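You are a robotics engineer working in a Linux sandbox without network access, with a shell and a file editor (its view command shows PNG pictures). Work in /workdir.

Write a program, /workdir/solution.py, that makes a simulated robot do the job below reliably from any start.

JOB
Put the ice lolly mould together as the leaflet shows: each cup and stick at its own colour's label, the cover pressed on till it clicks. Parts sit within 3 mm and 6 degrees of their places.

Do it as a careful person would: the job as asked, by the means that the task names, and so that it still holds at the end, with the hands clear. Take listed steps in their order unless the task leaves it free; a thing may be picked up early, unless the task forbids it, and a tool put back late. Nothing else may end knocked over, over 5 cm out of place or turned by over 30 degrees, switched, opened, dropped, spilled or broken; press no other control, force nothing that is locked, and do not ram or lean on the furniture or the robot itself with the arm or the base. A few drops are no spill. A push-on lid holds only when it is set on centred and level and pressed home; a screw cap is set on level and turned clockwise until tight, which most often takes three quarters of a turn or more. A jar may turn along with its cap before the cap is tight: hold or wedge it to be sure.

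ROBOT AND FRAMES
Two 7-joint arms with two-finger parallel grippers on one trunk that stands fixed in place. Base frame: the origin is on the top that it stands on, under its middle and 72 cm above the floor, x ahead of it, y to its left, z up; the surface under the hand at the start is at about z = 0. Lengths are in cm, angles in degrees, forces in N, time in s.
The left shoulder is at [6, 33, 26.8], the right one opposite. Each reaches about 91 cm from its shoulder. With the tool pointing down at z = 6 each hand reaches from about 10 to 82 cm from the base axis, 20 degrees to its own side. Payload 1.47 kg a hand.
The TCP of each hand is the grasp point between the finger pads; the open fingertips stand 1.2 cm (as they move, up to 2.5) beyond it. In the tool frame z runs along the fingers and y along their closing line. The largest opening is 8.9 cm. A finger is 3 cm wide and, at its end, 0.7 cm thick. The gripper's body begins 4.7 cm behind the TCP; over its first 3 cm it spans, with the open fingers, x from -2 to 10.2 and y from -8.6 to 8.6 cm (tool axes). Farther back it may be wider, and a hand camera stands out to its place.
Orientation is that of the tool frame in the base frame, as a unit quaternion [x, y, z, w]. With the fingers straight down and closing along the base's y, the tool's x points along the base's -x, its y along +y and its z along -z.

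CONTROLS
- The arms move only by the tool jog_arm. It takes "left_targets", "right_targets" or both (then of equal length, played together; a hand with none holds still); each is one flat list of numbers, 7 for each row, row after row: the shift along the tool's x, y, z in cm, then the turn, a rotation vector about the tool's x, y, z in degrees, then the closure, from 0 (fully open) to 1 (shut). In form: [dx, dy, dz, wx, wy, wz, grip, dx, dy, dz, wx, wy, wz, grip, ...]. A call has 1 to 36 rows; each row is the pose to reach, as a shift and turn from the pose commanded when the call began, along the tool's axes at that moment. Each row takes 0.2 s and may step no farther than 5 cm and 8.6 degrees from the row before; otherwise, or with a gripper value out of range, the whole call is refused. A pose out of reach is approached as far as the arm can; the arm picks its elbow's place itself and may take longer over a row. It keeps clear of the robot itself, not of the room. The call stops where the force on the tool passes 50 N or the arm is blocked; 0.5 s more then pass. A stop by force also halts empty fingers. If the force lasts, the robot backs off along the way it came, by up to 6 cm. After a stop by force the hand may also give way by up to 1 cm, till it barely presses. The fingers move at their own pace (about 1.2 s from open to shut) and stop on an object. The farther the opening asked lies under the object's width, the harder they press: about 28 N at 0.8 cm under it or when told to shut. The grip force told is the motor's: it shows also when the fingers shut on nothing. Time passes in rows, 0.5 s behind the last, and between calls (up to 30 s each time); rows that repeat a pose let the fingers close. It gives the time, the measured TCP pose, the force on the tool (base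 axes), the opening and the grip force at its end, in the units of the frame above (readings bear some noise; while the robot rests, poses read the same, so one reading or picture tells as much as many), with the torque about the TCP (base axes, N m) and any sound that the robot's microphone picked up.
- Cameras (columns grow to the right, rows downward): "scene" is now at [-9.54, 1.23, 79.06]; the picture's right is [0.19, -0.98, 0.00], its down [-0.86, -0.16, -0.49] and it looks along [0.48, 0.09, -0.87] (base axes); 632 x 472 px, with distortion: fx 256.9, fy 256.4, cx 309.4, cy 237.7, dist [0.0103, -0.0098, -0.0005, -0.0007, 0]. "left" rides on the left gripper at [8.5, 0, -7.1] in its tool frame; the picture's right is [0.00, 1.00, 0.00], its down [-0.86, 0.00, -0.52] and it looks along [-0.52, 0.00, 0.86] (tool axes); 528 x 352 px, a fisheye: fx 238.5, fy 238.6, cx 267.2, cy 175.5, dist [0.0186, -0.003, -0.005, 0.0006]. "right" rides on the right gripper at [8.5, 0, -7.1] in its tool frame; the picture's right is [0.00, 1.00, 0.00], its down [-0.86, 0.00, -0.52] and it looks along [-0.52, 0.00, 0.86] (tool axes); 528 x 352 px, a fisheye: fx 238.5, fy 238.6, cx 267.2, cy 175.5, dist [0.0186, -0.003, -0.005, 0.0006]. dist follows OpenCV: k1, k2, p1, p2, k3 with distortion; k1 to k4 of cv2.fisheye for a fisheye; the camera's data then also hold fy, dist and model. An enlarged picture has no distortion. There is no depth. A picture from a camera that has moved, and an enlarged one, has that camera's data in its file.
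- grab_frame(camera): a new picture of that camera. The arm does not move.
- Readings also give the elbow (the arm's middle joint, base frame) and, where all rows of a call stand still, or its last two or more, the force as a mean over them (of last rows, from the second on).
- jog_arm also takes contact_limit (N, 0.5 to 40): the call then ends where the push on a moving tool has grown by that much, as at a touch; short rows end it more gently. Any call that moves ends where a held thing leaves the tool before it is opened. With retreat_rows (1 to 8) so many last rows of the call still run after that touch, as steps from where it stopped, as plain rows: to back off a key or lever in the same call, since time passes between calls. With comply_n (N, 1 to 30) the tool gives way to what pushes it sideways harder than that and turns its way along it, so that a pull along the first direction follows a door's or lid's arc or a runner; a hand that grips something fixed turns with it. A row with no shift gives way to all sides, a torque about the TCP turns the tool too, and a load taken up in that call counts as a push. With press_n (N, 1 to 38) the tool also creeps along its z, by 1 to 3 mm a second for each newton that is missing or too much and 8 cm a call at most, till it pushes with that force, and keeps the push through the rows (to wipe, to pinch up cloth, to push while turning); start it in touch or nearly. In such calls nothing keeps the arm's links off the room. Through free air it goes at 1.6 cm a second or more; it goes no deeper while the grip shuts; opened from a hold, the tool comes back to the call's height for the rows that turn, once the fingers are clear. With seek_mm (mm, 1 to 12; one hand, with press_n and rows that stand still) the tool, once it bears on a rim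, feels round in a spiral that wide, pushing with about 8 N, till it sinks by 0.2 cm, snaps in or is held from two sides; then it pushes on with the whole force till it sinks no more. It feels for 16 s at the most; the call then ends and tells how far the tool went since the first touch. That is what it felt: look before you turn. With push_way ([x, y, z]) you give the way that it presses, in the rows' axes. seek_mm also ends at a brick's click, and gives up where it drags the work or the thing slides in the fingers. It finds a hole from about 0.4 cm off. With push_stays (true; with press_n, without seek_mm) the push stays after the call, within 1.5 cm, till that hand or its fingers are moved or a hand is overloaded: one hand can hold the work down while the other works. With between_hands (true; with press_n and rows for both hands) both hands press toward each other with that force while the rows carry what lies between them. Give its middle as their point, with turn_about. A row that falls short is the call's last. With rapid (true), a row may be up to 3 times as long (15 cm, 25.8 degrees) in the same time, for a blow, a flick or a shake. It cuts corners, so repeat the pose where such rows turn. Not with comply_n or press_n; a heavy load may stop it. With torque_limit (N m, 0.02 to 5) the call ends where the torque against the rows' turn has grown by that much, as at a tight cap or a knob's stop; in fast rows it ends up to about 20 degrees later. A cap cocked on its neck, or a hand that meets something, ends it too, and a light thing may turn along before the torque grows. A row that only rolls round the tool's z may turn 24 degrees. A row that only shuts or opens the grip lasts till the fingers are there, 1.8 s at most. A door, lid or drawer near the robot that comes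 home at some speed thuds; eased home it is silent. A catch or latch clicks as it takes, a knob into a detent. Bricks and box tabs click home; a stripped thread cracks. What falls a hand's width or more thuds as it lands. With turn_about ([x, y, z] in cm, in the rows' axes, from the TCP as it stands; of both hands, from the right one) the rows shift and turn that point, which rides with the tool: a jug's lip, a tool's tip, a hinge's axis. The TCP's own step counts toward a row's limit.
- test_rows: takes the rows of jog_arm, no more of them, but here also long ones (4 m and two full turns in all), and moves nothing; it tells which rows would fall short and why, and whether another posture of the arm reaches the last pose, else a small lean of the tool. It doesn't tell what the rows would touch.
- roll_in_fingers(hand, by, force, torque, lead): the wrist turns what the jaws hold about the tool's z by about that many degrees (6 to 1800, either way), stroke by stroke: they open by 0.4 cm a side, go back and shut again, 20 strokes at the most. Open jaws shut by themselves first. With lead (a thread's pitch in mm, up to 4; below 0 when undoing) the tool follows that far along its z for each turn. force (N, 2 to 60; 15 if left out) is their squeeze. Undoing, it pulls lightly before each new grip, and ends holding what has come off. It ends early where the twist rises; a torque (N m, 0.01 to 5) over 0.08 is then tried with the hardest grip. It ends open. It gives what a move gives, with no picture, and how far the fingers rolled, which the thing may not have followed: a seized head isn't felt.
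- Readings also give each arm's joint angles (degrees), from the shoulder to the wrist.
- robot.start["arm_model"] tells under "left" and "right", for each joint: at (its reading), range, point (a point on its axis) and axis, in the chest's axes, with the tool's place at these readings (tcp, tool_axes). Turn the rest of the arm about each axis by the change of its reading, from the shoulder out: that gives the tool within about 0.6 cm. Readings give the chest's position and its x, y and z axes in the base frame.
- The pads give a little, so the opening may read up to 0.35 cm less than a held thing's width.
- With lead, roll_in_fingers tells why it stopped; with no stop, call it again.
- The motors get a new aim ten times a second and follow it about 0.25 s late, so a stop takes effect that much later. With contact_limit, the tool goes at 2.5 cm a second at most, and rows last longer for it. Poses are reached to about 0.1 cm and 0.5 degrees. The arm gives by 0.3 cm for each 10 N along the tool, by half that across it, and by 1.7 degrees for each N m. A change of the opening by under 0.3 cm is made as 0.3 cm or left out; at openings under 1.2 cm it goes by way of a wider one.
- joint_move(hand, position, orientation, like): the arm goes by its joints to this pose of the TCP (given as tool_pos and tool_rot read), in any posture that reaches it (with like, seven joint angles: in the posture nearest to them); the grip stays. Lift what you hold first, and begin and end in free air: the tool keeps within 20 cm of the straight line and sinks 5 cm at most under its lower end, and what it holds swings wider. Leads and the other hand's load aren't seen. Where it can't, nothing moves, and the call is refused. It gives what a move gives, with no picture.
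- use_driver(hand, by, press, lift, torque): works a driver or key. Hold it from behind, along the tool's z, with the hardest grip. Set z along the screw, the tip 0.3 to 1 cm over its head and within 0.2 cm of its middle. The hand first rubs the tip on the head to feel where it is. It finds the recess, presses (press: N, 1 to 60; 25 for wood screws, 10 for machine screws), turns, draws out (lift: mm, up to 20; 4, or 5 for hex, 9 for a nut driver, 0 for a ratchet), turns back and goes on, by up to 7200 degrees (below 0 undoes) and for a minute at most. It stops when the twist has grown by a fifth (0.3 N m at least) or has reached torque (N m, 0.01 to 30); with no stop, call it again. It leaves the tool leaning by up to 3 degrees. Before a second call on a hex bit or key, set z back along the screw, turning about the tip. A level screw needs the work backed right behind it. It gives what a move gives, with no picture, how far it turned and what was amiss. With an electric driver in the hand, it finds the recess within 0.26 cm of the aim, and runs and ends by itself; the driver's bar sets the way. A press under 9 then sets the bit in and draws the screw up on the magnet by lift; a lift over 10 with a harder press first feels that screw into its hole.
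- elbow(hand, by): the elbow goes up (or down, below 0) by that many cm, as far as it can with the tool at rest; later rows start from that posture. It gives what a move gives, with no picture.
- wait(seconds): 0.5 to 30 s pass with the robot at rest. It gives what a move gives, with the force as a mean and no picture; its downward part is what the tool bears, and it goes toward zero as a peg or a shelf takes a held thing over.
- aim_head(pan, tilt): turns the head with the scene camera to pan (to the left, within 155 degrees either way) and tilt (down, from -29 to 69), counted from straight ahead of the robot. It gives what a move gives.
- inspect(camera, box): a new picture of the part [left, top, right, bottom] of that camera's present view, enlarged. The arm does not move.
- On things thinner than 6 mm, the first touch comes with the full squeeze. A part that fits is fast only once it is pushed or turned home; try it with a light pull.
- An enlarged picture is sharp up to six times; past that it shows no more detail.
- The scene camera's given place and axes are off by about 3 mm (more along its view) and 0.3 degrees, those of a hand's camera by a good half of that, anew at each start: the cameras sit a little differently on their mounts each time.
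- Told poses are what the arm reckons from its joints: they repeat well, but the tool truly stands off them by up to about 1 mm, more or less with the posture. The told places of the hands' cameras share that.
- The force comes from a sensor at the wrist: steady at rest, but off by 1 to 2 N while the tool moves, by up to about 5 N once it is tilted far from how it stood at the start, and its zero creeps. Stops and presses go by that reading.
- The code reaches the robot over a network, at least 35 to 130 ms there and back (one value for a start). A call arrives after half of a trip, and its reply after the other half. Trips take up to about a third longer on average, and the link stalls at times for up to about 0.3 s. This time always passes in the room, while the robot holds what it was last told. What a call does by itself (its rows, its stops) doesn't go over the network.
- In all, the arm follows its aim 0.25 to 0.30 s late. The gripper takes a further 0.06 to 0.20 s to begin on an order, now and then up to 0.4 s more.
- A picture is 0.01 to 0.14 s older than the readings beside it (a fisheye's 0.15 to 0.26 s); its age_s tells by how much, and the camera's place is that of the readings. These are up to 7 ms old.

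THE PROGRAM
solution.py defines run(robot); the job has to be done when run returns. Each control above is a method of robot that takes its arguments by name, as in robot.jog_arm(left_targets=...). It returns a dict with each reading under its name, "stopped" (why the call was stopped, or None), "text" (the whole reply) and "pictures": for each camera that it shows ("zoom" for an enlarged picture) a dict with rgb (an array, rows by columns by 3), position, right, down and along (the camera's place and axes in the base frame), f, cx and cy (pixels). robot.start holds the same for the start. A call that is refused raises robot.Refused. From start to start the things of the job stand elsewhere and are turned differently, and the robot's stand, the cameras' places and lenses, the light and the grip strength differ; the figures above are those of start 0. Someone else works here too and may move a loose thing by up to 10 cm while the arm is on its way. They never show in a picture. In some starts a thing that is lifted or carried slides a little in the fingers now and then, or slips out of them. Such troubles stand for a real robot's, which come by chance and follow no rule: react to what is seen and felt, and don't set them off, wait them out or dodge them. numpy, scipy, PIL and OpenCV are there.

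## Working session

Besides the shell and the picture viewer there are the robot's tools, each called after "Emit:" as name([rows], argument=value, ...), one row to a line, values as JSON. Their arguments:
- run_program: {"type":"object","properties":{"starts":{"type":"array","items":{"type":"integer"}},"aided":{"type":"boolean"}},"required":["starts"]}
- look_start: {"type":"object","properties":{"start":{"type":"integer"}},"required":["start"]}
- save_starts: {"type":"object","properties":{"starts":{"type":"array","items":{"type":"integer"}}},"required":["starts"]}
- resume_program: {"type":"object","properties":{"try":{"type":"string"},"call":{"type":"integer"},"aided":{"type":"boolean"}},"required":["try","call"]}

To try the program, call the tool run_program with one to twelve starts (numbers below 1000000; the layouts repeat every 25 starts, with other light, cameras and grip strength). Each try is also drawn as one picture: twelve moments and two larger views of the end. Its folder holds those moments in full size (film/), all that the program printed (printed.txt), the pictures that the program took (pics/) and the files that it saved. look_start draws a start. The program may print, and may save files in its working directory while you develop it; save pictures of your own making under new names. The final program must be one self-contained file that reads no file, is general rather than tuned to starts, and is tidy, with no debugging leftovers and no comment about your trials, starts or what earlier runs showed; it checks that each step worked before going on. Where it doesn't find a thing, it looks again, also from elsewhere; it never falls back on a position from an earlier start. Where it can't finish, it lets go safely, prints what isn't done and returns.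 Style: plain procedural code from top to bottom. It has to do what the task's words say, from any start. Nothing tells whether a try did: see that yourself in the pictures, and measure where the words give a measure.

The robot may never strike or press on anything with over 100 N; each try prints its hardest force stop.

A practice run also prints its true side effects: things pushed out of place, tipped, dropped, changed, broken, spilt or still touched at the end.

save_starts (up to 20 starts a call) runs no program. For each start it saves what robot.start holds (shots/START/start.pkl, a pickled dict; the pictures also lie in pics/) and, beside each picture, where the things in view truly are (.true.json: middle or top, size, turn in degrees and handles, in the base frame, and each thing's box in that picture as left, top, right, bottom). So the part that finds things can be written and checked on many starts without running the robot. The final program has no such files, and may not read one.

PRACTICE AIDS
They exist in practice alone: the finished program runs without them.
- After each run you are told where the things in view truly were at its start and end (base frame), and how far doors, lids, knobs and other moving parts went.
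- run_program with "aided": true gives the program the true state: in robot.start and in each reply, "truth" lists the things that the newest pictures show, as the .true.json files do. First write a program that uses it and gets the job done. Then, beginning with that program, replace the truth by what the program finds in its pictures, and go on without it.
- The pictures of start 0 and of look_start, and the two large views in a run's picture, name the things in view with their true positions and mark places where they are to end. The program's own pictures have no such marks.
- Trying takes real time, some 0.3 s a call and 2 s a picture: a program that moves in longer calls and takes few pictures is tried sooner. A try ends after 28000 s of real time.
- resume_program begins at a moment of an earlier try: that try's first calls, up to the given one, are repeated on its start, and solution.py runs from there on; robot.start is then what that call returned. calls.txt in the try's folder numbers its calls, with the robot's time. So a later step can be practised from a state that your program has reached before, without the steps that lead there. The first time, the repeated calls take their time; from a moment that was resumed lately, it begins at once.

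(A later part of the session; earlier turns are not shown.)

```bash
cd /workdir && cat src/p3_finding.py
```

```text
# ---------------------------------------------------------------- finding things anywhere on the table

# The table's plane is searched on this grid.
CORNER, CELL = np.array([-25.0, -100.0]), 0.25
GRID = np.moveaxis(np.mgrid[:560, :800], 0, -1) * CELL + CORNER


def plan_view(picture, colour, height, stride=1):
    """A colour's map laid over the grid at this height, and where the picture covers the grid."""
    grid = GRID[::stride, ::stride]
    if (height, stride) not in picture:
        picture[height, stride] = project(picture, np.dstack([grid, np.full(grid.shape[:2], height)]))
    pixels = picture[height, stride]
    return read(tint(picture, colour), pixels), in_frame(picture, pixels)


def find_table(picture):
    """The table's far right corner, where the walls meet, as a pose whose x points through the far wall."""
    redness, covered = plan_view(picture, 'red', 0.0, 2)
    near = covered & (np.linalg.norm(GRID[::2, ::2] - [30, 0], axis=-1) < 40)
    wood = covered & (np.abs(redness - np.percentile(redness[near], 75)) < 0.09)
    wood = cv2.morphologyEx(wood.astype(np.uint8), cv2.MORPH_OPEN, np.ones((7, 7)))
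    _, patches, stats, _ = cv2.connectedComponentsWithStats(wood)
    points = GRID[::2, ::2][(patches > 0) & (stats[patches, 4] > 300)]

    def sharpness(yaw):
        along = points @ turn(z=yaw)[:2, :2] + np.random.default_rng(0).uniform(-0.25, 0.25, points.shape)
        return sum(np.square(np.diff(np.histogram(a, np.arange(-200, 200))[0])).sum() for a in along.T)

    yaw = max(np.arange(-90, 0), key=sharpness)
    facing = min(turn(z=yaw), turn(z=yaw + 90), key=lambda pose: np.ptp(points @ pose[:2, 0]))
    points = points @ facing[:2, :2]
    return facing @ shift(points[:, 0].max(), points[:, 1].min())


def straddles(corners, pitch=2.0):
    """Pairs of points just within and just beyond the edges of a flat face."""
    normal = np.cross(corners[1] - corners[0], corners[2] - corners[1])
    pairs = []
    for a, b in zip(corners, np.roll(corners, -1, 0)):
        outward = unit(np.cross(b - a, normal))
        count = max(round(np.linalg.norm(b - a) / pitch), 1)
        pairs += [a + (b - a) * (k + 0.5) / count + np.outer([-0.7, 0.7], outward) for k in range(count)]
    return np.array(pairs)


# For each large thing: the colour that sets it off, by how much, and where.
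OUTLINES = {
    'leaflet': ('grey', 0.2, straddles(np.array([[-21, -9.5, 0], [21, -9.5, 0], [21, 5.3, 26.5], [-21, 5.3, 26.5]]), 4)),
    'rack': ('grey', 0.25, np.vstack([straddles(ring(12.0, 3.6, 0, RACK_TOP))]
                                     + [straddles(ring(1.43, 2.53, 0, RACK_TOP, x=x))[:, ::-1] for x in HOLES])),
    'cover': ('grey', 0.6, straddles(ring(11.7, 2.8, 0, COVER_TOP))),
    'stand': ('wood', 0.7, straddles(ring(10.5, 2.8, 0, STAND_TOP))),
}


def large_guesses(picture, kind):
    """The likeliest poses of a large thing, from the contrast along its outline."""
    colour, contrast, pairs = OUTLINES[kind]
    layers = {}
    for z in set(pairs[..., 2].round(1).ravel()):
        values, covered = plan_view(picture, colour, z, 2)
        layers[z] = np.pad(np.where(covered, values / contrast, np.nan), 60, constant_values=np.nan)
    rows, columns = GRID[::2, ::2].shape[:2]
    yaws, scores = np.arange(-180, 0, 3), []
    for yaw in yaws:
        cells = np.round(carry(turn(z=yaw), pairs)[..., :2] / (2 * CELL)).astype(int) + 60
        score = np.zeros((rows // 2, columns // 2), np.float32)
        for cell, heights in zip(cells, pairs[..., 2].round(1)):
            inner, outer = (layers[z][i:i + rows:2, j:j + columns:2] for (i, j), z in zip(cell, heights))
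            score += np.fmin(np.fmax(inner - outer, 0), 1)
        scores.append(score / len(pairs))
    scores, guesses = np.array(scores), []
    for _ in range(5):
        k, i, j = np.unravel_index(np.argmax(scores), scores.shape)
        guesses.append((scores[k, i, j], on_table(*GRID[4 * i, 4 * j], yaws[k])))
        scores[:, max(i - 2, 0):i + 3, max(j - 2, 0):j + 3] = 0
    return guesses


def resting(kind, tipped):
    """The pose in which a part that is tipped this way touches the table, with its middle over the origin."""
    points = carry(tipped, corners_of(SHAPES[kind]))
    return shift(*-(points.min(0) + points.max(0))[:2] / 2, -points[:, 2].min()) @ tipped


# How the coloured parts may rest: their kind, their pose, which of their solids show, and the turn that repeats it.
RESTS = [('cup', np.eye(4), slice(None), 180), ('cup', resting('cup', turn(x=180)), slice(None), 180),
         ('cup', resting('cup', turn(y=85.4)), slice(None), 360), ('cup', resting('cup', turn(x=84.1)), slice(None), 360),
         ('stick', shift(z=STAND_TOP - BLADE), slice(0, 2), 180),
         ('stick', resting('stick', turn(y=-104.3)), slice(None), 360)]


def silhouette(picture, bodies, pose, centre, size):
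    """A square of the grid round `centre` that shows what these solids hide of the table."""
    eye, canvas = picture['position'], np.zeros((size, size), np.uint8)
    for body in bodies:
        rays = carry(pose, body['points']) - eye
        cells = (eye[:2] + rays[:, :2] * eye[2] / np.maximum(-rays[:, 2:], 1) - centre) / CELL + (size - 1) / 2
        cv2.fillConvexPoly(canvas, cv2.convexHull(np.round(16 * cells[:, ::-1]).astype(np.int32)), 1, shift=4)
    return canvas


def small_guesses(picture, colour):
    """For each patch of a colour: how well the part that suits it best covers it, its kind and its pose."""
    values, covered = plan_view(picture, colour, 0.0)
    mask = cv2.morphologyEx((covered & (values > 0.4)).astype(np.uint8), cv2.MORPH_CLOSE, np.ones((3, 3)))
    count, patches, stats, centres = cv2.connectedComponentsWithStats(mask)
    eye, guesses = picture['position'], []
    for k in 1 + np.argsort(-stats[1:, 4])[:8]:
        if stats[k, 4] * CELL ** 2 < 7:
            break
        size = int(np.clip(2 * stats[k, 2:4].max(), 60, 240))
        patch = cv2.getRectSubPix((patches == k).astype(np.float32), (size, size), tuple(centres[k]))
        centre, options = CORNER + CELL * centres[k, ::-1], []
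        for kind, rest, shown, period in RESTS:
            nearer = 1 - carry(rest, SHAPES[kind]['solids'][0]['points']).mean(0)[2] / eye[2]
            for yaw in range(0, period, 12):
                pose = on_table(*eye[:2] + (centre - eye[:2]) * nearer, yaw) @ rest
                for _ in range(2):
                    drawn = silhouette(picture, SHAPES[kind]['solids'][shown], pose, centre, size)
                    sums = cv2.moments(drawn)
                    off = np.array([sums['m01'], sums['m10']]) / (sums['m00'] + 1e-6) - (size - 1) / 2
                    pose = shift(*-off * CELL * nearer) @ pose
                options.append((np.minimum(drawn, patch).sum() / np.maximum(drawn, patch).sum(), kind, pose))
        guesses.append(sorted(options, key=lambda option: -option[0]))
    return guesses


# ---------------------------------------------------------------- finding a part that lies askew


def patch_rays(picture, colour, lookalikes, chances, random):
    """Lines of sight into the likeliest patch of a colour that the lookalikes do not account for, and round it.

    `chances` rates each cell of the grid. Gives the rays and their weights, which add up to 1 within the patch
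    and are negative round it.
    """
    def widened(mask, cells):
        return cv2.dilate(mask.astype(np.uint8), np.ones((2 * cells + 1,) * 2)) > 0

    def rays_to(spots):
        return unit(np.column_stack([spots, np.zeros(len(spots))]) - picture['position'])

    values, covered = plan_view(picture, colour, 0.0)
    covered &= chances > 0
    mask = covered & (values > 0.4)
    accounted = mask.copy()
    accounted[mask] = np.isfinite(free_lengths(picture['position'], rays_to(GRID[mask]), lookalikes))
    covered &= ~widened(accounted, 3)
    mask &= covered
    _, patches = cv2.connectedComponents(widened(mask, 5).astype(np.uint8))
    inside = mask & (patches == np.argmax(np.bincount(patches[mask], chances[mask], 1)))
    around = covered & widened(inside, 7) & ~widened(mask, 1)
    if min(inside.sum(), around.sum()) * CELL ** 2 < 4:
        return None
    spots = np.vstack([random.choice(GRID[inside], 150), random.choice(GRID[around], 250)])
    return rays_to(spots), np.repeat([1 / 150, -around.sum() / inside.sum() / 250], [150, 250])


def cover_scores(kind, places, turns, eye, rays, weights, lengths):
    """How well a part covers a patch, and no more, at each of many poses; the rays are free for these lengths."""
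    origins = np.einsum('ni,nij->jn', eye - places, turns)[..., None].astype(np.float32)
    rates = 1 / (np.moveaxis(turns, 2, 0).astype(np.float32) @ rays.T.astype(np.float32) + 1e-9)
    shown = np.zeros(rates.shape[1:], bool)
    for centre, half in SHAPES[kind]['blocks']:
        ends = [((centre[:3, 3] + side * half).astype(np.float32)[:, None, None] - origins) * rates for side in (-1, 1)]
        shown |= np.minimum(*ends).max(0) < np.minimum(np.maximum(*ends).min(0), lengths.astype(np.float32))
    return shown @ weights


def askew_guesses(kind, views, random):
    """The poses in which a part best covers its patches in several views: each an eye, rays, weights and lengths."""
    aims = [unit(rays[weights > 0].mean(0)) for _, rays, weights, _ in views]
    across = [np.eye(3) - np.outer(aim, aim) for aim in aims]
    centre = np.linalg.solve(sum(across) + 1e-6 * np.eye(3), sum(a @ view[0] for a, view in zip(across, views)))
    middle, brood = middle_of(SHAPES[kind]), 12
    sizes = np.maximum(np.ptp(corners_of(SHAPES[kind]), axis=0) / 3 - 2.4, 0.6)

    def rate(middles, turns):
        lowest = middles[:, 2] + (turns.as_matrix()[:, 2] @ (corners_of(SHAPES[kind]) - middle).T).min(1)
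        covered = [cover_scores(kind, middles - turns.apply(middle), turns.as_matrix(), *view) for view in views]
        return np.mean(covered, 0) - 0.2 * np.maximum(-0.3 - lowest, 0)

    turns = Rotation.from_quat(random.normal(size=(2500, 4)))
    middles = centre + turns.apply(sizes * random.normal(size=(2500, 3)))
    scores = rate(middles, turns)
    for spread in np.geomspace(1, 0.12, 14):
        parents = np.repeat(np.argsort(-scores)[:int(150 * spread ** 1.2)], brood)
        noise = spread * random.normal(size=(len(parents), 6))
        noise[::brood] = 0
        middles = middles[parents] + turns[parents].apply(np.sqrt(0.6 * sizes) * noise[:, :3])
        turns = Rotation.from_rotvec(0.25 * noise[:, 3:]) * turns[parents]
        scores = rate(middles, turns)
        best = scores.reshape(-1, brood).argmax(1) + np.arange(0, len(scores), brood)
        middles, turns, scores = middles[best], turns[best], scores[best]
    return [(scores[k], shift(*middles[k]) @ turn(*turns[k].as_rotvec(degrees=True)) @ shift(*-middle))
            for k in np.argsort(-scores)]
```

```bash
cd /workdir && cat src/p4_arms.py
```

```text
# ---------------------------------------------------------------- what is known

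HANDS = ('left', 'right')
rig = {}      # the robot, the model of each arm, the table and the closure last asked of each hand
now = {}      # the newest readings
things = {}   # the pose of each thing that has been found and is not held, by name
places = {}   # where each part belongs, in the rack's frame
mounted = []  # the parts that have been put there
loads = {}    # for a hand that holds a part: the part's name and its pose in the tool frame
lost = set()  # the things that are no longer where they were last seen
askew = set()  # the parts that do not rest flat on the table
misses = []   # the poses of the tool at which a grip has failed
sounds = []   # what the microphone has picked up


class Setback(Exception):
    """A step has not worked."""


class Blocked(Setback):
    """An arm cannot go where it should, and has stayed where it was."""


def kind_of(name):
    return name.split()[-1]


def colour_of(name):
    return name.split()[0] if ' ' in name else None


def other(hand):
    return HANDS[hand == 'left']


def tool(hand):
    pose = shift(*now[hand + '_tool_pos'])
    pose[:3, :3] = Rotation.from_quat(now[hand + '_tool_rot']).as_matrix()
    return pose


def joints(hand):
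    return np.array(now[hand + '_joint angles'], float)


def width(hand):
    return now[hand + '_grip_width']


# ---------------------------------------------------------------- the arms and the room they need

# The right arm as rods (link, from, to, radius), measured from the shoulder with the joints at FOLDED.
# The left arm is its mirror image.
FOLDED = np.array([0, 0, 0, 180, 0, 0, 0.0])
RODS = ((0, (0, -1.5, 0), (0, 5, 0), 5.0), (1, (0, 8.5, 0), (0, 8.5, 9), 5.0), (1, (0, 8.5, 9), (0, 0, 15), 5.0),
        (2, (0, 0, 15), (0, 0, 23), 4.7), (2, (5.2, 2, 29.3), (5.2, -7.5, 29.3), 4.6),
        (3, (5.2, -8, 29.3), (13, -8, 19), 4.5), (3, (13, -8, 19), (13, 2, 17), 4.5),
        (4, (13, 0, 17), (13, 0, 7), 4.5), (4, (13, -4.5, 4), (13, -4.5, -5), 3.9),
        (5, (13, 1.5, -5), (20.6, 0, -3.5), 4.1), (5, (20.6, 0, -3.5), (20.6, 0, -13), 4.1))
MAST = (((0, 0, 1), (0, 0, 3), 6.5), ((-9, 0, 9), (5.5, 0, 9), 3.6), ((-1, 0, 11), (-16, 0, 72), 3.8),
        ((-16, 0, 76), (-11, 0, 80), 8.0))
ARM_ROOM, HAND_ROOM, WAY_ROOM = 1.5, 0.5, 1.2
ELBOW_STRETCH = 30.0  # near a straight elbow the arm does not keep to a posture
WRIST_FOLD = 146.0  # if the wrist folds farther, the hand's camera may touch the forearm
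LOOSE_TOP = 10.0  # nothing that may be moved about stands higher
# The walls stand this far off the table; the side wall gives way to a barred window behind its jamb.
WALL, JAMB, BARS = 0.0, -61.0, 7.0


def beads(start, end, radius):
    """A rod as a row of spheres: x, y, z and radius."""
    count = 2 + int(np.linalg.norm(np.subtract(end, start)) / radius)
    return np.linspace([*start, radius], [*end, radius], count)


def hand_spheres(opening):
    tip, gap = tip_reach(opening), opening / 2
    finger = [(x, gap + 0.35, tip - back, 0.35) for x in (-1.25, 0, 1.25) for back in (0.35, 1.5, 2.7, 3.85)]
    finger += [(0, gap + 0.8, tip - 1.5, 0.65), (0, gap + 0.8, tip - 2.7, 0.65), (0, gap + 1.3, tip - 4.4, 1.4)]
    side = [(0, gap + 2.8, tip - 6.3, 1.5), (0, gap / 2 + 3.6, -6.8, 1.7), (0, 1.7, -6.8, 2.6), (0, 1.3, -10, 3.2)]
    middle = [(0, 0, -13, 4.0), (-3.8, 0, -9.8, 2.4), (9.5, 0, -8, 2.4), (6, 0, -10.5, 1.5)]
    half = np.vstack([finger, np.add(side, [0, 0, 0, HAND_ROOM])])
    return np.vstack([half, half * [1, -1, 1, 1], np.add(middle, [0, 0, 0, HAND_ROOM])])


def links(arm, angles):
    """For each row of joint angles, the poses of the seven links and of the tool."""
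    pose, poses = np.eye(4), []
    for j in range(7):
        step = np.tile(np.eye(4), (len(angles), 1, 1))
        turns = np.outer(angles[:, j] - arm['at'][j], arm['axis'][j])
        step[:, :3, :3] = Rotation.from_rotvec(turns, degrees=True).as_matrix()
        step[:, :3, 3] = arm['point'][j] - step[:, :3, :3] @ arm['point'][j]
        pose = pose @ step
        poses.append(pose)
    return np.stack(poses + [pose @ arm['tool']], 1)


def model_arm(hand):
    model, chest = now['arm_model'][hand], shift(*now['chest position'])
    chest[:3, :3] = np.transpose(now['chest axes'])
    axes = np.array(model['axis']) @ chest[:3, :3].T
    arm = {'at': np.array(model['at']), 'range': np.array(model['range']), 'point': carry(chest, model['point']),
           'axis': axes / np.linalg.norm(axes, axis=1, keepdims=True), 'tool': tool(hand),
           'side': np.sign(axes[0, 2]), 'link': [], 'spheres': []}
    arm['range'][3, 0], arm['range'][5, 1] = ELBOW_STRETCH, WRIST_FOLD
    folded = inverse(links(arm, FOLDED[None])[0]) @ shift(*arm['point'][0])
    for link, start, end, radius in RODS:
        for sphere in beads(start, end, radius + ARM_ROOM):
            arm['link'].append(link)
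            arm['spheres'].append([*carry(folded[link], sphere[:3] * [1, arm['side'], 1]), sphere[3]])
    return arm


def filling(name, pose):
    """Points all through a part that is at this pose."""
    return np.vstack([carry(pose @ centre, list(itertools.product(*[np.linspace(-h, h, 2 + int(h / 1.5)) for h in half])))
                      for centre, half in SHAPES[kind_of(name)]['blocks']])


def spheres(hand, angles, opening, load=None):
    """For each row of joint angles, the centres of spheres that fill the arm and its load; their radii and links."""
    arm, points = rig[hand], filling(*load) if load else np.zeros((0, 3))
    local = np.vstack([arm['spheres'], hand_spheres(opening), np.column_stack([points, np.zeros(len(points))])])
    link = np.array(arm['link'] + [7] * (len(local) - len(arm['link'])))
    poses = links(arm, angles)[:, link]
    return np.einsum('nsij,sj->nsi', poses[..., :3, :3], local[:, :3]) + poses[..., :3, 3], local[:, 3], link


def gaps_to(points, names):
    """How far points are from the nearest of these things."""
    gaps = np.full(points.shape[:-1], np.inf)
    for name in names:
        for centre, half in SHAPES[kind_of(name)]['blocks']:
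            beyond = np.abs(carry(inverse(things[name] @ centre), points)) - half
            gaps = np.minimum(gaps, np.linalg.norm(np.maximum(beyond, 0), axis=-1) + np.minimum(beyond.max(-1), 0))
    return gaps


def clearance(hand, angles, opening, load=None, target=None, mate=None, floor=0.0):
    """For each row of joint angles, the room that is left round the arm, and round the hand with its load.

    The thing named `target` does not count. `mate` holds the postures of the other arm, if not its present one.
    """
    centres, radii, link = spheres(hand, angles, opening, load)
    x, y, z = np.moveaxis(carry(inverse(rig['table']), centres), -1, 0)
    gaps = np.min([z - floor, WALL - x, y + BARS, np.hypot(np.maximum(JAMB - x, 0), np.maximum(y + WALL, 0))], 0)
    low = z - radii < 33
    gaps[low] = np.minimum(gaps[low], gaps_to(centres[low], things.keys() - {target}))
    fixed = [beads(*carry(turn(z=now['head pan, tilt'][0]), rod[:2]), rod[2]) for rod in MAST]
    for shoulder in (rig[side]['point'][0] for side in HANDS):
        fixed += [beads(shoulder * [1, 1, 0], shoulder, 6.9), [[*shoulder[:2], 0, 7.8], [*shoulder, 7.5]]]
    for posture in [joints(other(hand))] if mate is None else mate:
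        balls, sizes, _ = spheres(other(hand), posture[None], width(other(hand)), loads.get(other(hand)))
        fixed.append(np.column_stack([balls[0], sizes]))
    fixed = np.vstack(fixed)
    for k in np.flatnonzero(link >= 1):
        others = fixed if link[k] >= 3 else fixed[np.linalg.norm(fixed[:, :2] - rig[hand]['point'][0, :2], axis=1) > 1]
        gaps[:, k] = np.minimum(gaps[:, k], (cdist(centres[:, k], others[:, :3]) - others[:, 3]).min(1))
    upper, lower = link <= 2, link >= 5
    between = np.linalg.norm(centres[:, lower, None] - centres[:, None, upper], axis=-1) - radii[upper] + ARM_ROOM
    gaps[:, lower] = np.minimum(gaps[:, lower], between.min(2))
    gaps -= radii
    return gaps[:, link < 7].min(1), gaps[:, link == 7].min(1)


def solve(arm, angles, goals, rounds):
    """Leads each row of joint angles to its goal for the tool; also tells which got there within their ranges."""
    for _ in range(rounds):
        poses = links(arm, angles)
        tips = poses[:, 7, :3, 3]
        twist = Rotation.from_matrix(goals[:, :3, :3] @ poses[:, 7, :3, :3].transpose(0, 2, 1)).as_rotvec()
        error = np.hstack([(goals[:, :3, 3] - tips) / 30, twist])
        axes = np.einsum('njab,jb->nja', poses[:, :7, :3, :3], arm['axis'])
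        points = np.einsum('njab,jb->nja', poses[:, :7, :3, :3], arm['point']) + poses[:, :7, :3, 3]
        rates = np.concatenate([np.cross(axes, tips[:, None] - points) / 30, axes], 2)
        step = (rates @ np.linalg.solve(rates.transpose(0, 2, 1) @ rates + 1e-3 * np.eye(6), error[..., None]))[..., 0]
        angles = angles + np.degrees(step / np.maximum(1, np.abs(step).max(1, keepdims=True) / 0.5))
        angles[:, 6] = (angles[:, 6] + 180) % 360 - 180
    low, high = arm['range'].T + [[8, 4, 8, 8, 8, 6, 10], [-8, -4, -8, -2, -8, -6, -10]]
    return angles, ((low < angles) & (angles < high)).all(1) & (np.abs(error).max(1) < 1e-3)


def rate_ways(hand, ways, opening, load=None, target=None, mate=None, tries=30):
    """Finds postures for each way, which is a row of tool poses to be passed in straight lines.

    Gives the cost of each way (infinite where it is blocked or out of reach) and the joint angles at its poses.
    Where a way leads down, the load is meant to touch and does not count. After setbacks chance has a part in
    the costs, so that a new attempt goes about it differently.
    """
    arm, ways, random = rig[hand], np.array(ways), rig['random']
    goals = np.repeat(ways, tries, 0)
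    wrists = goals[:, 0, :3, 3] - 20 * goals[:, 0, :3, 2] - arm['point'][0]
    seeds = np.tile([0, -10, 0, 120, 0, 70, 0.0], (len(goals), 1))
    seeds[2::6, 3:6], seeds[5::6, 3:6] = (150, 160, -60), (150, -160, -60)
    wild = np.tile(np.linspace(0, 1.4, tries), len(ways))[:, None]
    swivel = 45 * wild * random.normal(size=(len(goals), 1))
    seeds += swivel * [1, 0, -1, 0, 0, 0, 0] + wild * random.normal(size=seeds.shape) * [15, 20, 15, 10, 30, 15, 90]
    seeds[:, 0] += arm['side'] * heading(wrists.T)
    seeds[1::tries] = joints(hand)
    angles, good = solve(arm, seeds, goals[:, 0], 25)
    costs = (np.abs(angles - joints(hand)) @ [2, 2, 2, 1, 1, 1, 0.5] + np.abs(angles) @ [0, 0, 1, 0, 2, 0, 0]) / 100
    rows, room = np.flatnonzero(good), np.full(len(goals), 4.0)
    postures = np.repeat(angles[:, None], ways.shape[1], 1)
    for k in range(ways.shape[1]):
        if len(rows):
            before = postures[rows, max(k - 1, 0)]
            postures[rows, k], good = solve(arm, before, goals[rows, k], 6)
            aloft = ways[0, k, 2, 3] > ways[0, 0, 2, 3] - 1
            arm_room, hand_room = clearance(hand, postures[rows, k], opening, load if aloft else None, target, mate)
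            room[rows] = np.minimum(room[rows], np.minimum(arm_room, 2 * hand_room + 1))
            rows = rows[good & (np.abs(postures[rows, k] - before).max(1) < 45) & (arm_room > 0) & (hand_room > 0.05)]
    costs = np.where(np.isin(np.arange(len(goals)), rows), costs + 4 - room, np.inf).reshape(len(ways), tries)
    costs += 1.5 * rig['setbacks'] * (random.uniform(size=costs.shape) + 2 * random.uniform(size=(len(ways), 1)))
    return costs.min(1), postures[costs.argmin(1) + tries * np.arange(len(ways))]


def is_free(hand, goal, target):
    """Whether there is room for the hand at a pose that it is to reach in a straight line."""
    angles, _ = solve(rig[hand], joints(hand)[None], goal[None], 12)
    return min(clearance(hand, angles, width(hand), None, target))[0] > -0.3


def line(start, end, count=4):
    """Poses from one to another, for poses that are turned alike."""
    return list(np.linspace(start, end, count))


def route(hand, goal):
    """Postures between which the joints can move in straight lines from the present one to `goal`; a load stays low."""
    limits, random, ends = (rig[hand]['range'] + [10, -10]).T, rig['random'], np.array([joints(hand), goal])
    ceiling = 45 + 8 * rig['setbacks'] if hand in loads else np.inf

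    def room(angles):
        """The room round the arm, round the hand and under the ceiling. A hand that is high up strays farther."""
        arm_room, hand_room = clearance(hand, angles, width(hand), loads.get(hand), floor=LOOSE_TOP)
        height = links(rig[hand], angles)[:, 7, 2, 3]
        return np.column_stack([arm_room, hand_room - np.clip((height - 35) / 5, 0, 3), ceiling - height])

    def free_part(a, b):
        angles = np.linspace(a, b, 2 + int(np.abs(b - a) @ [1, 1, 0.7, 0.7, 0.4, 0.4, 0.2] / 2.5))
        needed = np.minimum((end_room - 0.1 + 0.03 * cdist(angles, ends)[..., None]).min(1), WAY_ROOM)
        for k in range(0, len(angles), 25):
            free = (room(angles[k:k + 25]) >= needed[k:k + 25]).all(1)
            if not free.all():
                return angles[max(k + np.argmin(free) - 3, 0)], False
        return b, True

    end_room, trees = room(ends), [[end] for end in ends[:, None]]
    for attempt in range(400):
        aim = ends[1]
        if attempt:
            aim = ends[0] + random.uniform(size=7 if attempt % 3 == 0 else 1) * (ends[1] - ends[0])
            aim = np.clip(aim + random.uniform(3, min(10 + attempt, 60)) * random.normal(size=7), *limits)
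        for tree in trees[::-1 if attempt % 2 else 1]:
            branch = min(tree, key=lambda branch: np.linalg.norm(branch[-1] - aim))
            aim, arrived = free_part(branch[-1], aim)
            tree.append(np.vstack([branch, aim]))
        if arrived:
            rest, stops = list(trees[0][-1][1:]) + list(trees[1][-1][-2::-1]), [ends[0]]
            while rest:
                k = next((k for k in range(len(rest) - 1, 0, -1) if free_part(stops[-1], rest[k])[1]), 0)
                stops, rest = stops + [rest[k]], rest[k + 1:]
            return stops
    raise Blocked(f'the {hand} arm finds no free way')


# ---------------------------------------------------------------- moving


def call(control, **arguments):
    try:
        reply = getattr(rig['robot'], control)(**arguments)
    except rig['robot'].Refused as refusal:
        raise Blocked(f'{control} was refused: {refusal}') from None
    now.update(reply)
    sounds.extend(line for line in reply['text'].splitlines() if line.startswith('heard'))
    return reply


def is_holding(hand, across):
    return max(across - 0.45, across / 2) < width(hand)


def check_loads():
    for hand, (name, pose) in list(loads.items()):
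        if not is_holding(hand, rig[hand]['holding']):
            del loads[hand]
            things[name] = shift(*(tool(hand) @ pose)[:2, 3])
            lost.add(name)
            raise Setback(f'the {name} has slipped out of the fingers')


def swing(hand, angles, halvings=2):
    """Moves the joints straight to a posture; in two halves, if the whole is refused."""
    pose = links(rig[hand], angles[None])[0, 7]
    try:
        reply = call('joint_move', hand=hand, position=pose[:3, 3].tolist(), like=angles.tolist(),
                     orientation=Rotation.from_matrix(pose[:3, :3]).as_quat().tolist())
    except Blocked:
        if not halvings:
            raise
        for part_way in ((joints(hand) + angles) / 2, angles):
            swing(hand, part_way, halvings - 1)
        return
    rig[hand]['aim'] = tool(hand) if reply['stopped'] else pose
    check_loads()
    if reply['stopped'] or apart(tool(hand), pose)[0] > 1:
        raise Setback(f'the {hand} arm was stopped on its way: {reply["stopped"]}')


def travel(hand, goal, replans=3):
    """Follows a route in short swings; seeks a new one if the arm takes another posture than it was asked to."""
    stops, postures = route(hand, goal), []
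    for start, end in zip(stops, stops[1:]):
        count = 1 + int((np.abs(end - start) / [45, 45, 45, 45, 40, 35, 180]).max())
        postures += list(np.linspace(start, end, count + 1)[1:])
    while postures:
        angles = postures.pop(0)
        swing(hand, angles)
        if postures and replans and np.abs(joints(hand) - angles).max() > 15:
            return travel(hand, goal, replans - 1)


def slide(hand, goal, pace=2.0, **limits):
    """Moves the tool in a straight line, by `pace` for each row."""
    step = inverse(rig[hand]['aim']) @ goal
    move = np.r_[step[:3, 3], turn_of(step)]
    count = min(1 + int(max(np.linalg.norm(move[:3]) / pace, np.linalg.norm(move[3:]) / 5)), 36)
    rows = [[*move * (k + 1) / count, rig[hand]['closure']] for k in range(count)]
    reply = call('jog_arm', **{hand + '_targets': np.ravel(rows).tolist()}, **limits)
    rig[hand]['aim'] = tool(hand) if reply['stopped'] or apart(tool(hand), goal)[0] > 0.5 else goal
    check_loads()
    return reply


def set_opening(hand, opening):
    rig[hand]['closure'] = float(np.clip(1 - opening / OPEN, 0, 1))
    call('jog_arm', **{hand + '_targets': [0, 0, 0, 0, 0, 0, rig[hand]['closure']] * 2})


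def rise(hand, height=14.0):
    """Lifts a hand straight up until its fingertips and what it holds are at least this high."""
    centres, radii, link = spheres(hand, joints(hand)[None], width(hand), loads.get(hand))
    lacking = height - (centres[0, :, 2] - radii)[link == 7].min()
    if lacking > 0.5:
        slide(hand, shift(z=lacking) @ tool(hand))


def park(hand, mate=()):
    """Raises an arm on its own side, where it hides nothing and leaves room for these postures of the other."""
    options = np.array([[pan, lean, 0, 40, 0, 135, roll] for pan in range(-140, 141, 10)
                        for lean in (-24, -10) for roll in (np.clip(joints(hand)[6], -150, 150), -90, 0, 90)], float)
    costs = 1 + np.abs(options - joints(hand)).sum(1) / 100
    if tool(hand)[2, 3] > 55:
        options, costs = np.vstack([joints(hand), options]), np.r_[0, costs]
    room = np.minimum(*clearance(hand, options, width(hand), loads.get(hand), mate=[joints(other(hand)), *mate]))
    best = options[np.argmin(costs + np.abs(options[:, 0] + 25) / 30 - 4 * np.minimum(room, 2.5))]
    if np.abs(best - joints(hand)).max() > 12:
        rise(hand)
        travel(hand, best)


def park_empty_hands():
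    """Parks the lower hand first, as it may be in the other's way."""
    for hand in sorted(HANDS, key=lambda hand: tool(hand)[2, 3]):
        if hand not in loads:
            with contextlib.suppress(Blocked):
                park(hand)


def best_way(hand, ways, opening, load=None, target=None, mate=None):
    """Of several ways, the cheapest: its cost, its number and the joint angles at its poses."""
    costs, postures = rate_ways(hand, ways, opening, load, target, mate)
    best = int(np.argmin(costs))
    return costs[best], best, postures[best]


def start_way(hand, ways, opening, target=None, extra=0.0):
    """Parks the other arm and goes to the start of the best of these ways; gives its number, or None."""
    for mate in ([], None):
        costs, postures = rate_ways(hand, ways, opening, loads.get(hand), target, mate)
        best = int(np.argmin(costs + extra))
        if not np.isfinite(costs[best]):
            return None
        if mate is not None and other(hand) not in loads:
            with contextlib.suppress(Blocked):
                park(other(hand), postures[best])
    travel(hand, postures[best, 0])
    return best
```

```bash
cd /workdir && cat src/p5_looking.py
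```

```text
# ---------------------------------------------------------------- looking

DOWN = turn(x=180)
SURE = 0.55  # a thing is taken as seen when this share of its edges is found


def calibrate(hand):
    """How far a hand's camera is off its told place, from where it sees the fingers."""
    fingers, share = fit(rig['lenses'][hand], [(finger_shape(width(hand)), shift(), 'dark')], tool(hand), tool(hand),
                         [0.3, 0.3, 0.3, 0.02, 0.02, 0.02], reach=0.5)
    return (inverse(tool(hand)) @ fingers)[:3, 3] * (share > 0.25)


def take_picture(camera, centre=None, radius=0.0):
    """A new picture; with `centre`, an enlarged one of what lies within `radius` of it."""
    if centre is None:
        picture = dict(call('grab_frame', camera=camera)['pictures'][camera])
    else:
        lens = rig['lenses'][camera]
        if camera in HANDS:
            centre = carry(rig[camera]['tool'] @ inverse(tool(camera)), centre)
        size = np.array(lens['rgb'].shape[1::-1])
        half = min(lens['f'] * np.arctan2(radius, np.linalg.norm(centre - lens['position'])), size.min() / 2)
        half = half * (size / size.min() if camera == 'scene' else 1)
        middle = np.clip(project(lens, centre), half, size - half)
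        box = np.r_[middle - half, middle + half].round().astype(int).tolist()
        picture = dict(call('inspect', camera=camera, box=box)['pictures']['zoom'])
    if camera in HANDS:
        picture['position'] = picture['position'] - tool(camera)[:3, :3] @ rig[camera]['offset']
    return balanced(picture, rig['gains'][camera])


def close_up(camera, name, pose):
    """An enlarged picture of a thing that is at this pose."""
    shape = SHAPES[kind_of(name)]
    return take_picture(camera, carry(pose, middle_of(shape)), np.linalg.norm(np.ptp(corners_of(shape), axis=0)) / 2)


def shape_of(name, pose):
    if name == 'rack' and 'cover' in mounted:
        return COVERED_RACK
    if kind_of(name) == 'stick' and slope(pose[:3, 2]) < 30:
        return SLOTTED_STICK
    return SHAPES[kind_of(name)]


def pieces_of(name, pose):
    """The pieces that a thing is recognised by; the rack's include the coloured parts in it."""
    parts = [part for part in mounted if name == 'rack' and colour_of(part)]
    return [(shape_of(name, pose), shift(), colour_of(name))] + [
        (shape_of(part, pose), places[part], colour_of(part)) for part in parts]


def low_hands():
    return [(hand_shape(width(hand)), tool(hand)) for hand in HANDS if tool(hand)[2, 3] < 55]


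def screens(name, pose):
    """The shapes and poses of all that may hide a thing which is at this pose."""
    poses = {part: at for part, at in things.items() if part not in [name] + mounted * (name == 'rack')}
    poses.update({part: tool(hand) @ held for hand, (part, held) in loads.items() if part != name})
    return [(SHAPES[kind_of(part)], at) for part, at in poses.items() if apart(at, pose)[0] < 30] + low_hands()


def nearest_way_round(pose, like):
    """The parts look the same after half a turn about their own z."""
    return min(pose, pose @ turn(z=180), key=lambda option: apart(option, like)[1])


def note(name, pose):
    things[name] = pose
    if name == 'rack':
        things.update({part: pose @ places[part] for part in mounted})


def refit(picture, name, pose, reach, freely=False):
    """Fits a thing to its edges. Unless it lies askew, it may only slide and turn about the vertical."""
    middle = shift(*carry(pose, middle_of(shape_of(name, pose))))
    spread = [0.7, 0.7, 0.7, 8, 8, 8] if freely or name in askew else [3, 3, 0.1, 0.15, 0.15, 20]
    return fit(picture, pieces_of(name, pose), pose, middle, spread, screens(name, pose), reach)


def likeliest(fits):
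    return max(fits, key=lambda result: result[1], default=(None, 0.0))


def measure(picture, name):
    """Measures exactly where a thing is, in an enlarged picture."""
    pose, share = likeliest(refit(picture, name, things[name], reach) for reach in (0.5, 1.0))
    if share < SURE:
        raise Setback(f'the {name} has been moved')
    note(name, pose)


def lookalikes(name):
    """The shapes and poses of all that may be mistaken for a thing: drawings, labels, and things of its colour."""
    names = ['leaflet'] + ['rack', 'wood stand'] * (name == 'cover')
    names += [part for part in PARTS if colour_of(name) and colour_of(part) == colour_of(name)]
    found = [(SHAPES[kind_of(part)], things[part]) for part in names if part != name and part in things.keys() - lost]
    if name in places and colour_of(name):
        found.append((LABEL, things['rack'] @ shift(places[name][0, 3])))
    return found


def is_in_view(picture, name, pose):
    corners = carry(pose, corners_of(shape_of(name, pose)))
    return (in_frame(picture, project(picture, corners)).mean() > 0.7
            and screened(picture['position'], corners, screens(name, pose)).mean() < 0.55)


def is_plausible(picture, name, pose):
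    """Whether a thing at this pose would be on the table and in good view, with no lookalike in its place."""
    middle = carry(pose, middle_of(shape_of(name, pose)))
    x, y, _ = carry(inverse(rig['table']), middle)
    return (-TABLE_SIZE[0] < x < 0 < y < TABLE_SIZE[1] and is_in_view(picture, name, pose)
            and not screened(picture['position'], middle[None], lookalikes(name), -1.0)[0])


def locate(picture, name):
    """Seeks a thing all over a picture. Gives its likeliest pose and the share of its edges that show there."""
    if kind_of(name) in OUTLINES:
        starts = [pose for _, pose in large_guesses(picture, kind_of(name))[:4]]
        starts += [pose @ resting('cover', DOWN) for pose in starts if name == 'cover']
    else:
        starts = []
        for options in small_guesses(picture, colour_of(name)):
            least = max(0.3, options[0][0] - 0.12)
            starts += [pose for overlap, kind, pose in options if kind == kind_of(name) and overlap > least][:4]
    starts = [pose for pose in starts if is_plausible(picture, name, pose)]
    if name in lost:
        starts += [things['rack'] @ place for part, place in places.items()
                   if kind_of(part) == kind_of(name) and part not in mounted]
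    if name in things:
        starts = [things[name]] * (name not in lost) + [nearest_way_round(pose, things[name]) for pose in starts]
    pose, share = likeliest(refit(picture, name, pose, 1.0) for pose in starts)
    if name == 'rack' and 0.4 < share < 0.9:  # its row of holes also fits when it is one hole off
        others = [refit(picture, name, pose @ shift(side * (HOLES[1] - HOLES[0])), 1.0) for side in (-1, 1)]
        return likeliest([(pose, share)] + [(moved, found - 0.08) for moved, found in others])
    return pose, share


def patch_view(picture, name, last):
    """Where a picture shows a part's colour: the eye, rays, weights and free lengths that `askew_guesses` takes.

    Much else is as pale as the cover, so that is sought only round the spot where it last was.
    """
    chances = ramp(np.linalg.norm(GRID - last[:2], axis=-1), 25 if name == 'cover' else 1e3, 0) ** 3
    found = patch_rays(picture, colour_of(name) or 'pale', lookalikes(name) + low_hands(), chances, rig['random'])
    if not found:
        return None
    eye, (rays, weights) = picture['position'], found
    lengths = free_lengths(eye, rays, screens(name, shift(*spot_of(eye, rays))))
    return eye, rays, weights, np.where(weights > 0, np.inf, np.minimum(lengths, eye[2] / -rays[:, 2]))


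def spot_of(eye, rays, *_):
    return eye - rays.mean(0) * (eye[2] - 4) / rays[:, 2].mean()


def locate_askew(picture, name, views):
    """Seeks a part that may lie anyhow, from its patches in several views, and fits it in the newest picture."""
    fits = [(score, *refit(picture, name, pose, 0.6, True))
            for score, pose in askew_guesses(kind_of(name), views, rig['random'])[:8]
            if score > 0.5 and is_in_view(picture, name, pose)]
    return max(fits, key=lambda result: 2 * result[0] + result[2], default=(0.0, None, 0.0))[1:]


def sight(picture, name):
    """Finds a thing anew where it should show, and tells whether it still is about where it was."""
    pose, share = locate(picture, name)
    if share < SURE:
        lost.add(name)
        raise Setback(f'the {name} is not where it was')
    distance, angle = apart(pose, things[name])
    note(name, pose)
    return distance < 2.5 and angle < 20


def loose_things():
    return [name for name in ['rack', 'wood stand', *PARTS] if name not in mounted + [held for held, _ in loads.values()]]


def look_round(picture, name):
    """Notes where the things near one are, and those not found so far, as far as the picture shows them well."""
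    for neighbour in loose_things():
        known = things.get(neighbour)
        if known is None or neighbour != name and apart(known, things[name])[0] < 22:
            pose, share = locate(picture, neighbour)
            if share > 0.68 and (known is None or apart(pose, known)[0] < 14):
                note(neighbour, pose)


def go_and_look(poses, hands):
    """Brings the hand that gets there most easily to one of these poses; gives that hand, if there is one."""
    ways = [[pose] for pose in poses]
    for hand in sorted(hands, key=lambda hand: best_way(hand, ways, width(hand), loads.get(hand), mate=[])[0]):
        if start_way(hand, ways, width(hand)) is not None:
            return hand
    return None


def recognise(name, pictures):
    """Notes where a thing rests, if one of the pictures shows that; gives the share of its edges that were found."""
    if name in lost:
        askew.discard(name)
    pose, share = likeliest(locate(picture, name) for picture in pictures)
    if share > SURE:
        note(name, pose)
        lost.discard(name)
    return share


def survey(needed):
    """Looks over the table for all loose things, and then from nearer till the needed one is made out well."""
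    park_empty_hands()
    last = things[needed][:3, 3] * [1, 1, 0] if needed in things else np.array([35.0, 0, 0])
    pictures = [take_picture('scene', carry(rig['table'], [-40, y, 3]), 32) for y in (25, 55, 85)]
    shares = {name: recognise(name, pictures) for name in loose_things()}
    if shares[needed] > (0.8 + 0.03 * rig['setbacks'] if needed in PARTS else SURE) and not misses:
        return
    views = [view for view in (patch_view(picture, needed, last) for picture in pictures) if view][:1]
    spots = [carry(rig['table'], [x, y, 0]) for x in (-28, -52) for y in (18, 42, 66, 90)]
    spots = sorted([last] + spots, key=lambda spot: np.linalg.norm(spot - last))
    for look in range(12):
        spot = spot_of(*views[-1]) if views and look % 4 < 3 else spots.pop(0) if spots else last
        spot = spot[:2] + rig['random'].uniform(-6, 6, 2) * (look > 0)
        hand = go_and_look([shift(*spot, 26) @ turn(z=yaw) @ DOWN for yaw in range(0, 360, 45)], list(loads) or HANDS)
        if hand:
            picture = take_picture(hand)
            share, view = recognise(needed, [picture]), patch_view(picture, needed, last)
            views += [view] if view else []
            if view and len(views) > 1:
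                pose, askew_share = locate_askew(picture, needed, views[-3:])
                if askew_share > max(share + 0.08, 0.7):
                    things[needed], share = pose, askew_share
                    askew.add(needed)
                    lost.discard(needed)
            if share > 0.7:
                return
    if needed in lost or needed not in things:
        raise Setback(f'the {needed} is nowhere to be seen')


def read_labels(picture):
    """Notes where each part belongs, if the picture shows the four labels; tells whether it does."""
    rack = things['rack']
    side = np.sign(carry(inverse(rack), picture['position'])[1])
    spots = carry(rack, [[(hole + x, side * LABEL_Y, LABEL_Z + z) for x in np.linspace(-1.4, 1.4, 9)
                          for z in (-0.3, 0, 0.3)] for hole in HOLES])
    pixels = project(picture, spots)
    hidden = screened(picture['position'], spots.reshape(-1, 3), screens('rack', rack)).reshape(len(HOLES), -1)
    shown = in_frame(picture, pixels) & ~hidden
    matches = {colour: (read(tint(picture, colour), pixels) * shown).mean(1) for colour in COLOURS}
    order = max(itertools.permutations(COLOURS), key=lambda order: sum(matches[c][k] for k, c in enumerate(order)))
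    own = sorted(matches[colour][k] for k, colour in enumerate(order))
    if own[1] < 0.2 or sum(own) < 0.8 * np.sum(list(matches.values())):
        return False
    places['cover'] = shift(z=RACK_TOP)
    for colour, hole in zip(order, HOLES):
        places[colour + ' cup'] = shift(hole, 0, RACK_TOP - CUP_RIM)
        places[colour + ' stick'] = shift(hole, 0, RACK_TOP + COVER_TOP - BLADE)
    rig['labelled'] = rack
    note('rack', rack)
    return True


def find_places():
    """The labels are on one long side of the rack: tries the head's camera, then a hand's from either side."""
    picture = close_up('scene', 'rack', things['rack'])
    if read_labels(picture):
        return
    near = np.sign(carry(inverse(things['rack']), picture['position'])[1])
    for side in (-near, near):
        poses = [things['rack'] @ shift(y=side * LABEL_Y) @ turn(z=90 * side + yaw) @ shift(out, 0, 20) @ DOWN
                 for yaw in (-20, 0, 20) for out in rig['random'].uniform([0, 3], [3, 6])]
        hand = go_and_look(poses, HANDS)
        if hand:
            sight(take_picture(hand), 'rack')
            if read_labels(close_up(hand, 'rack', things['rack'])):
                return
    raise Setback('the labels cannot be read')
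```

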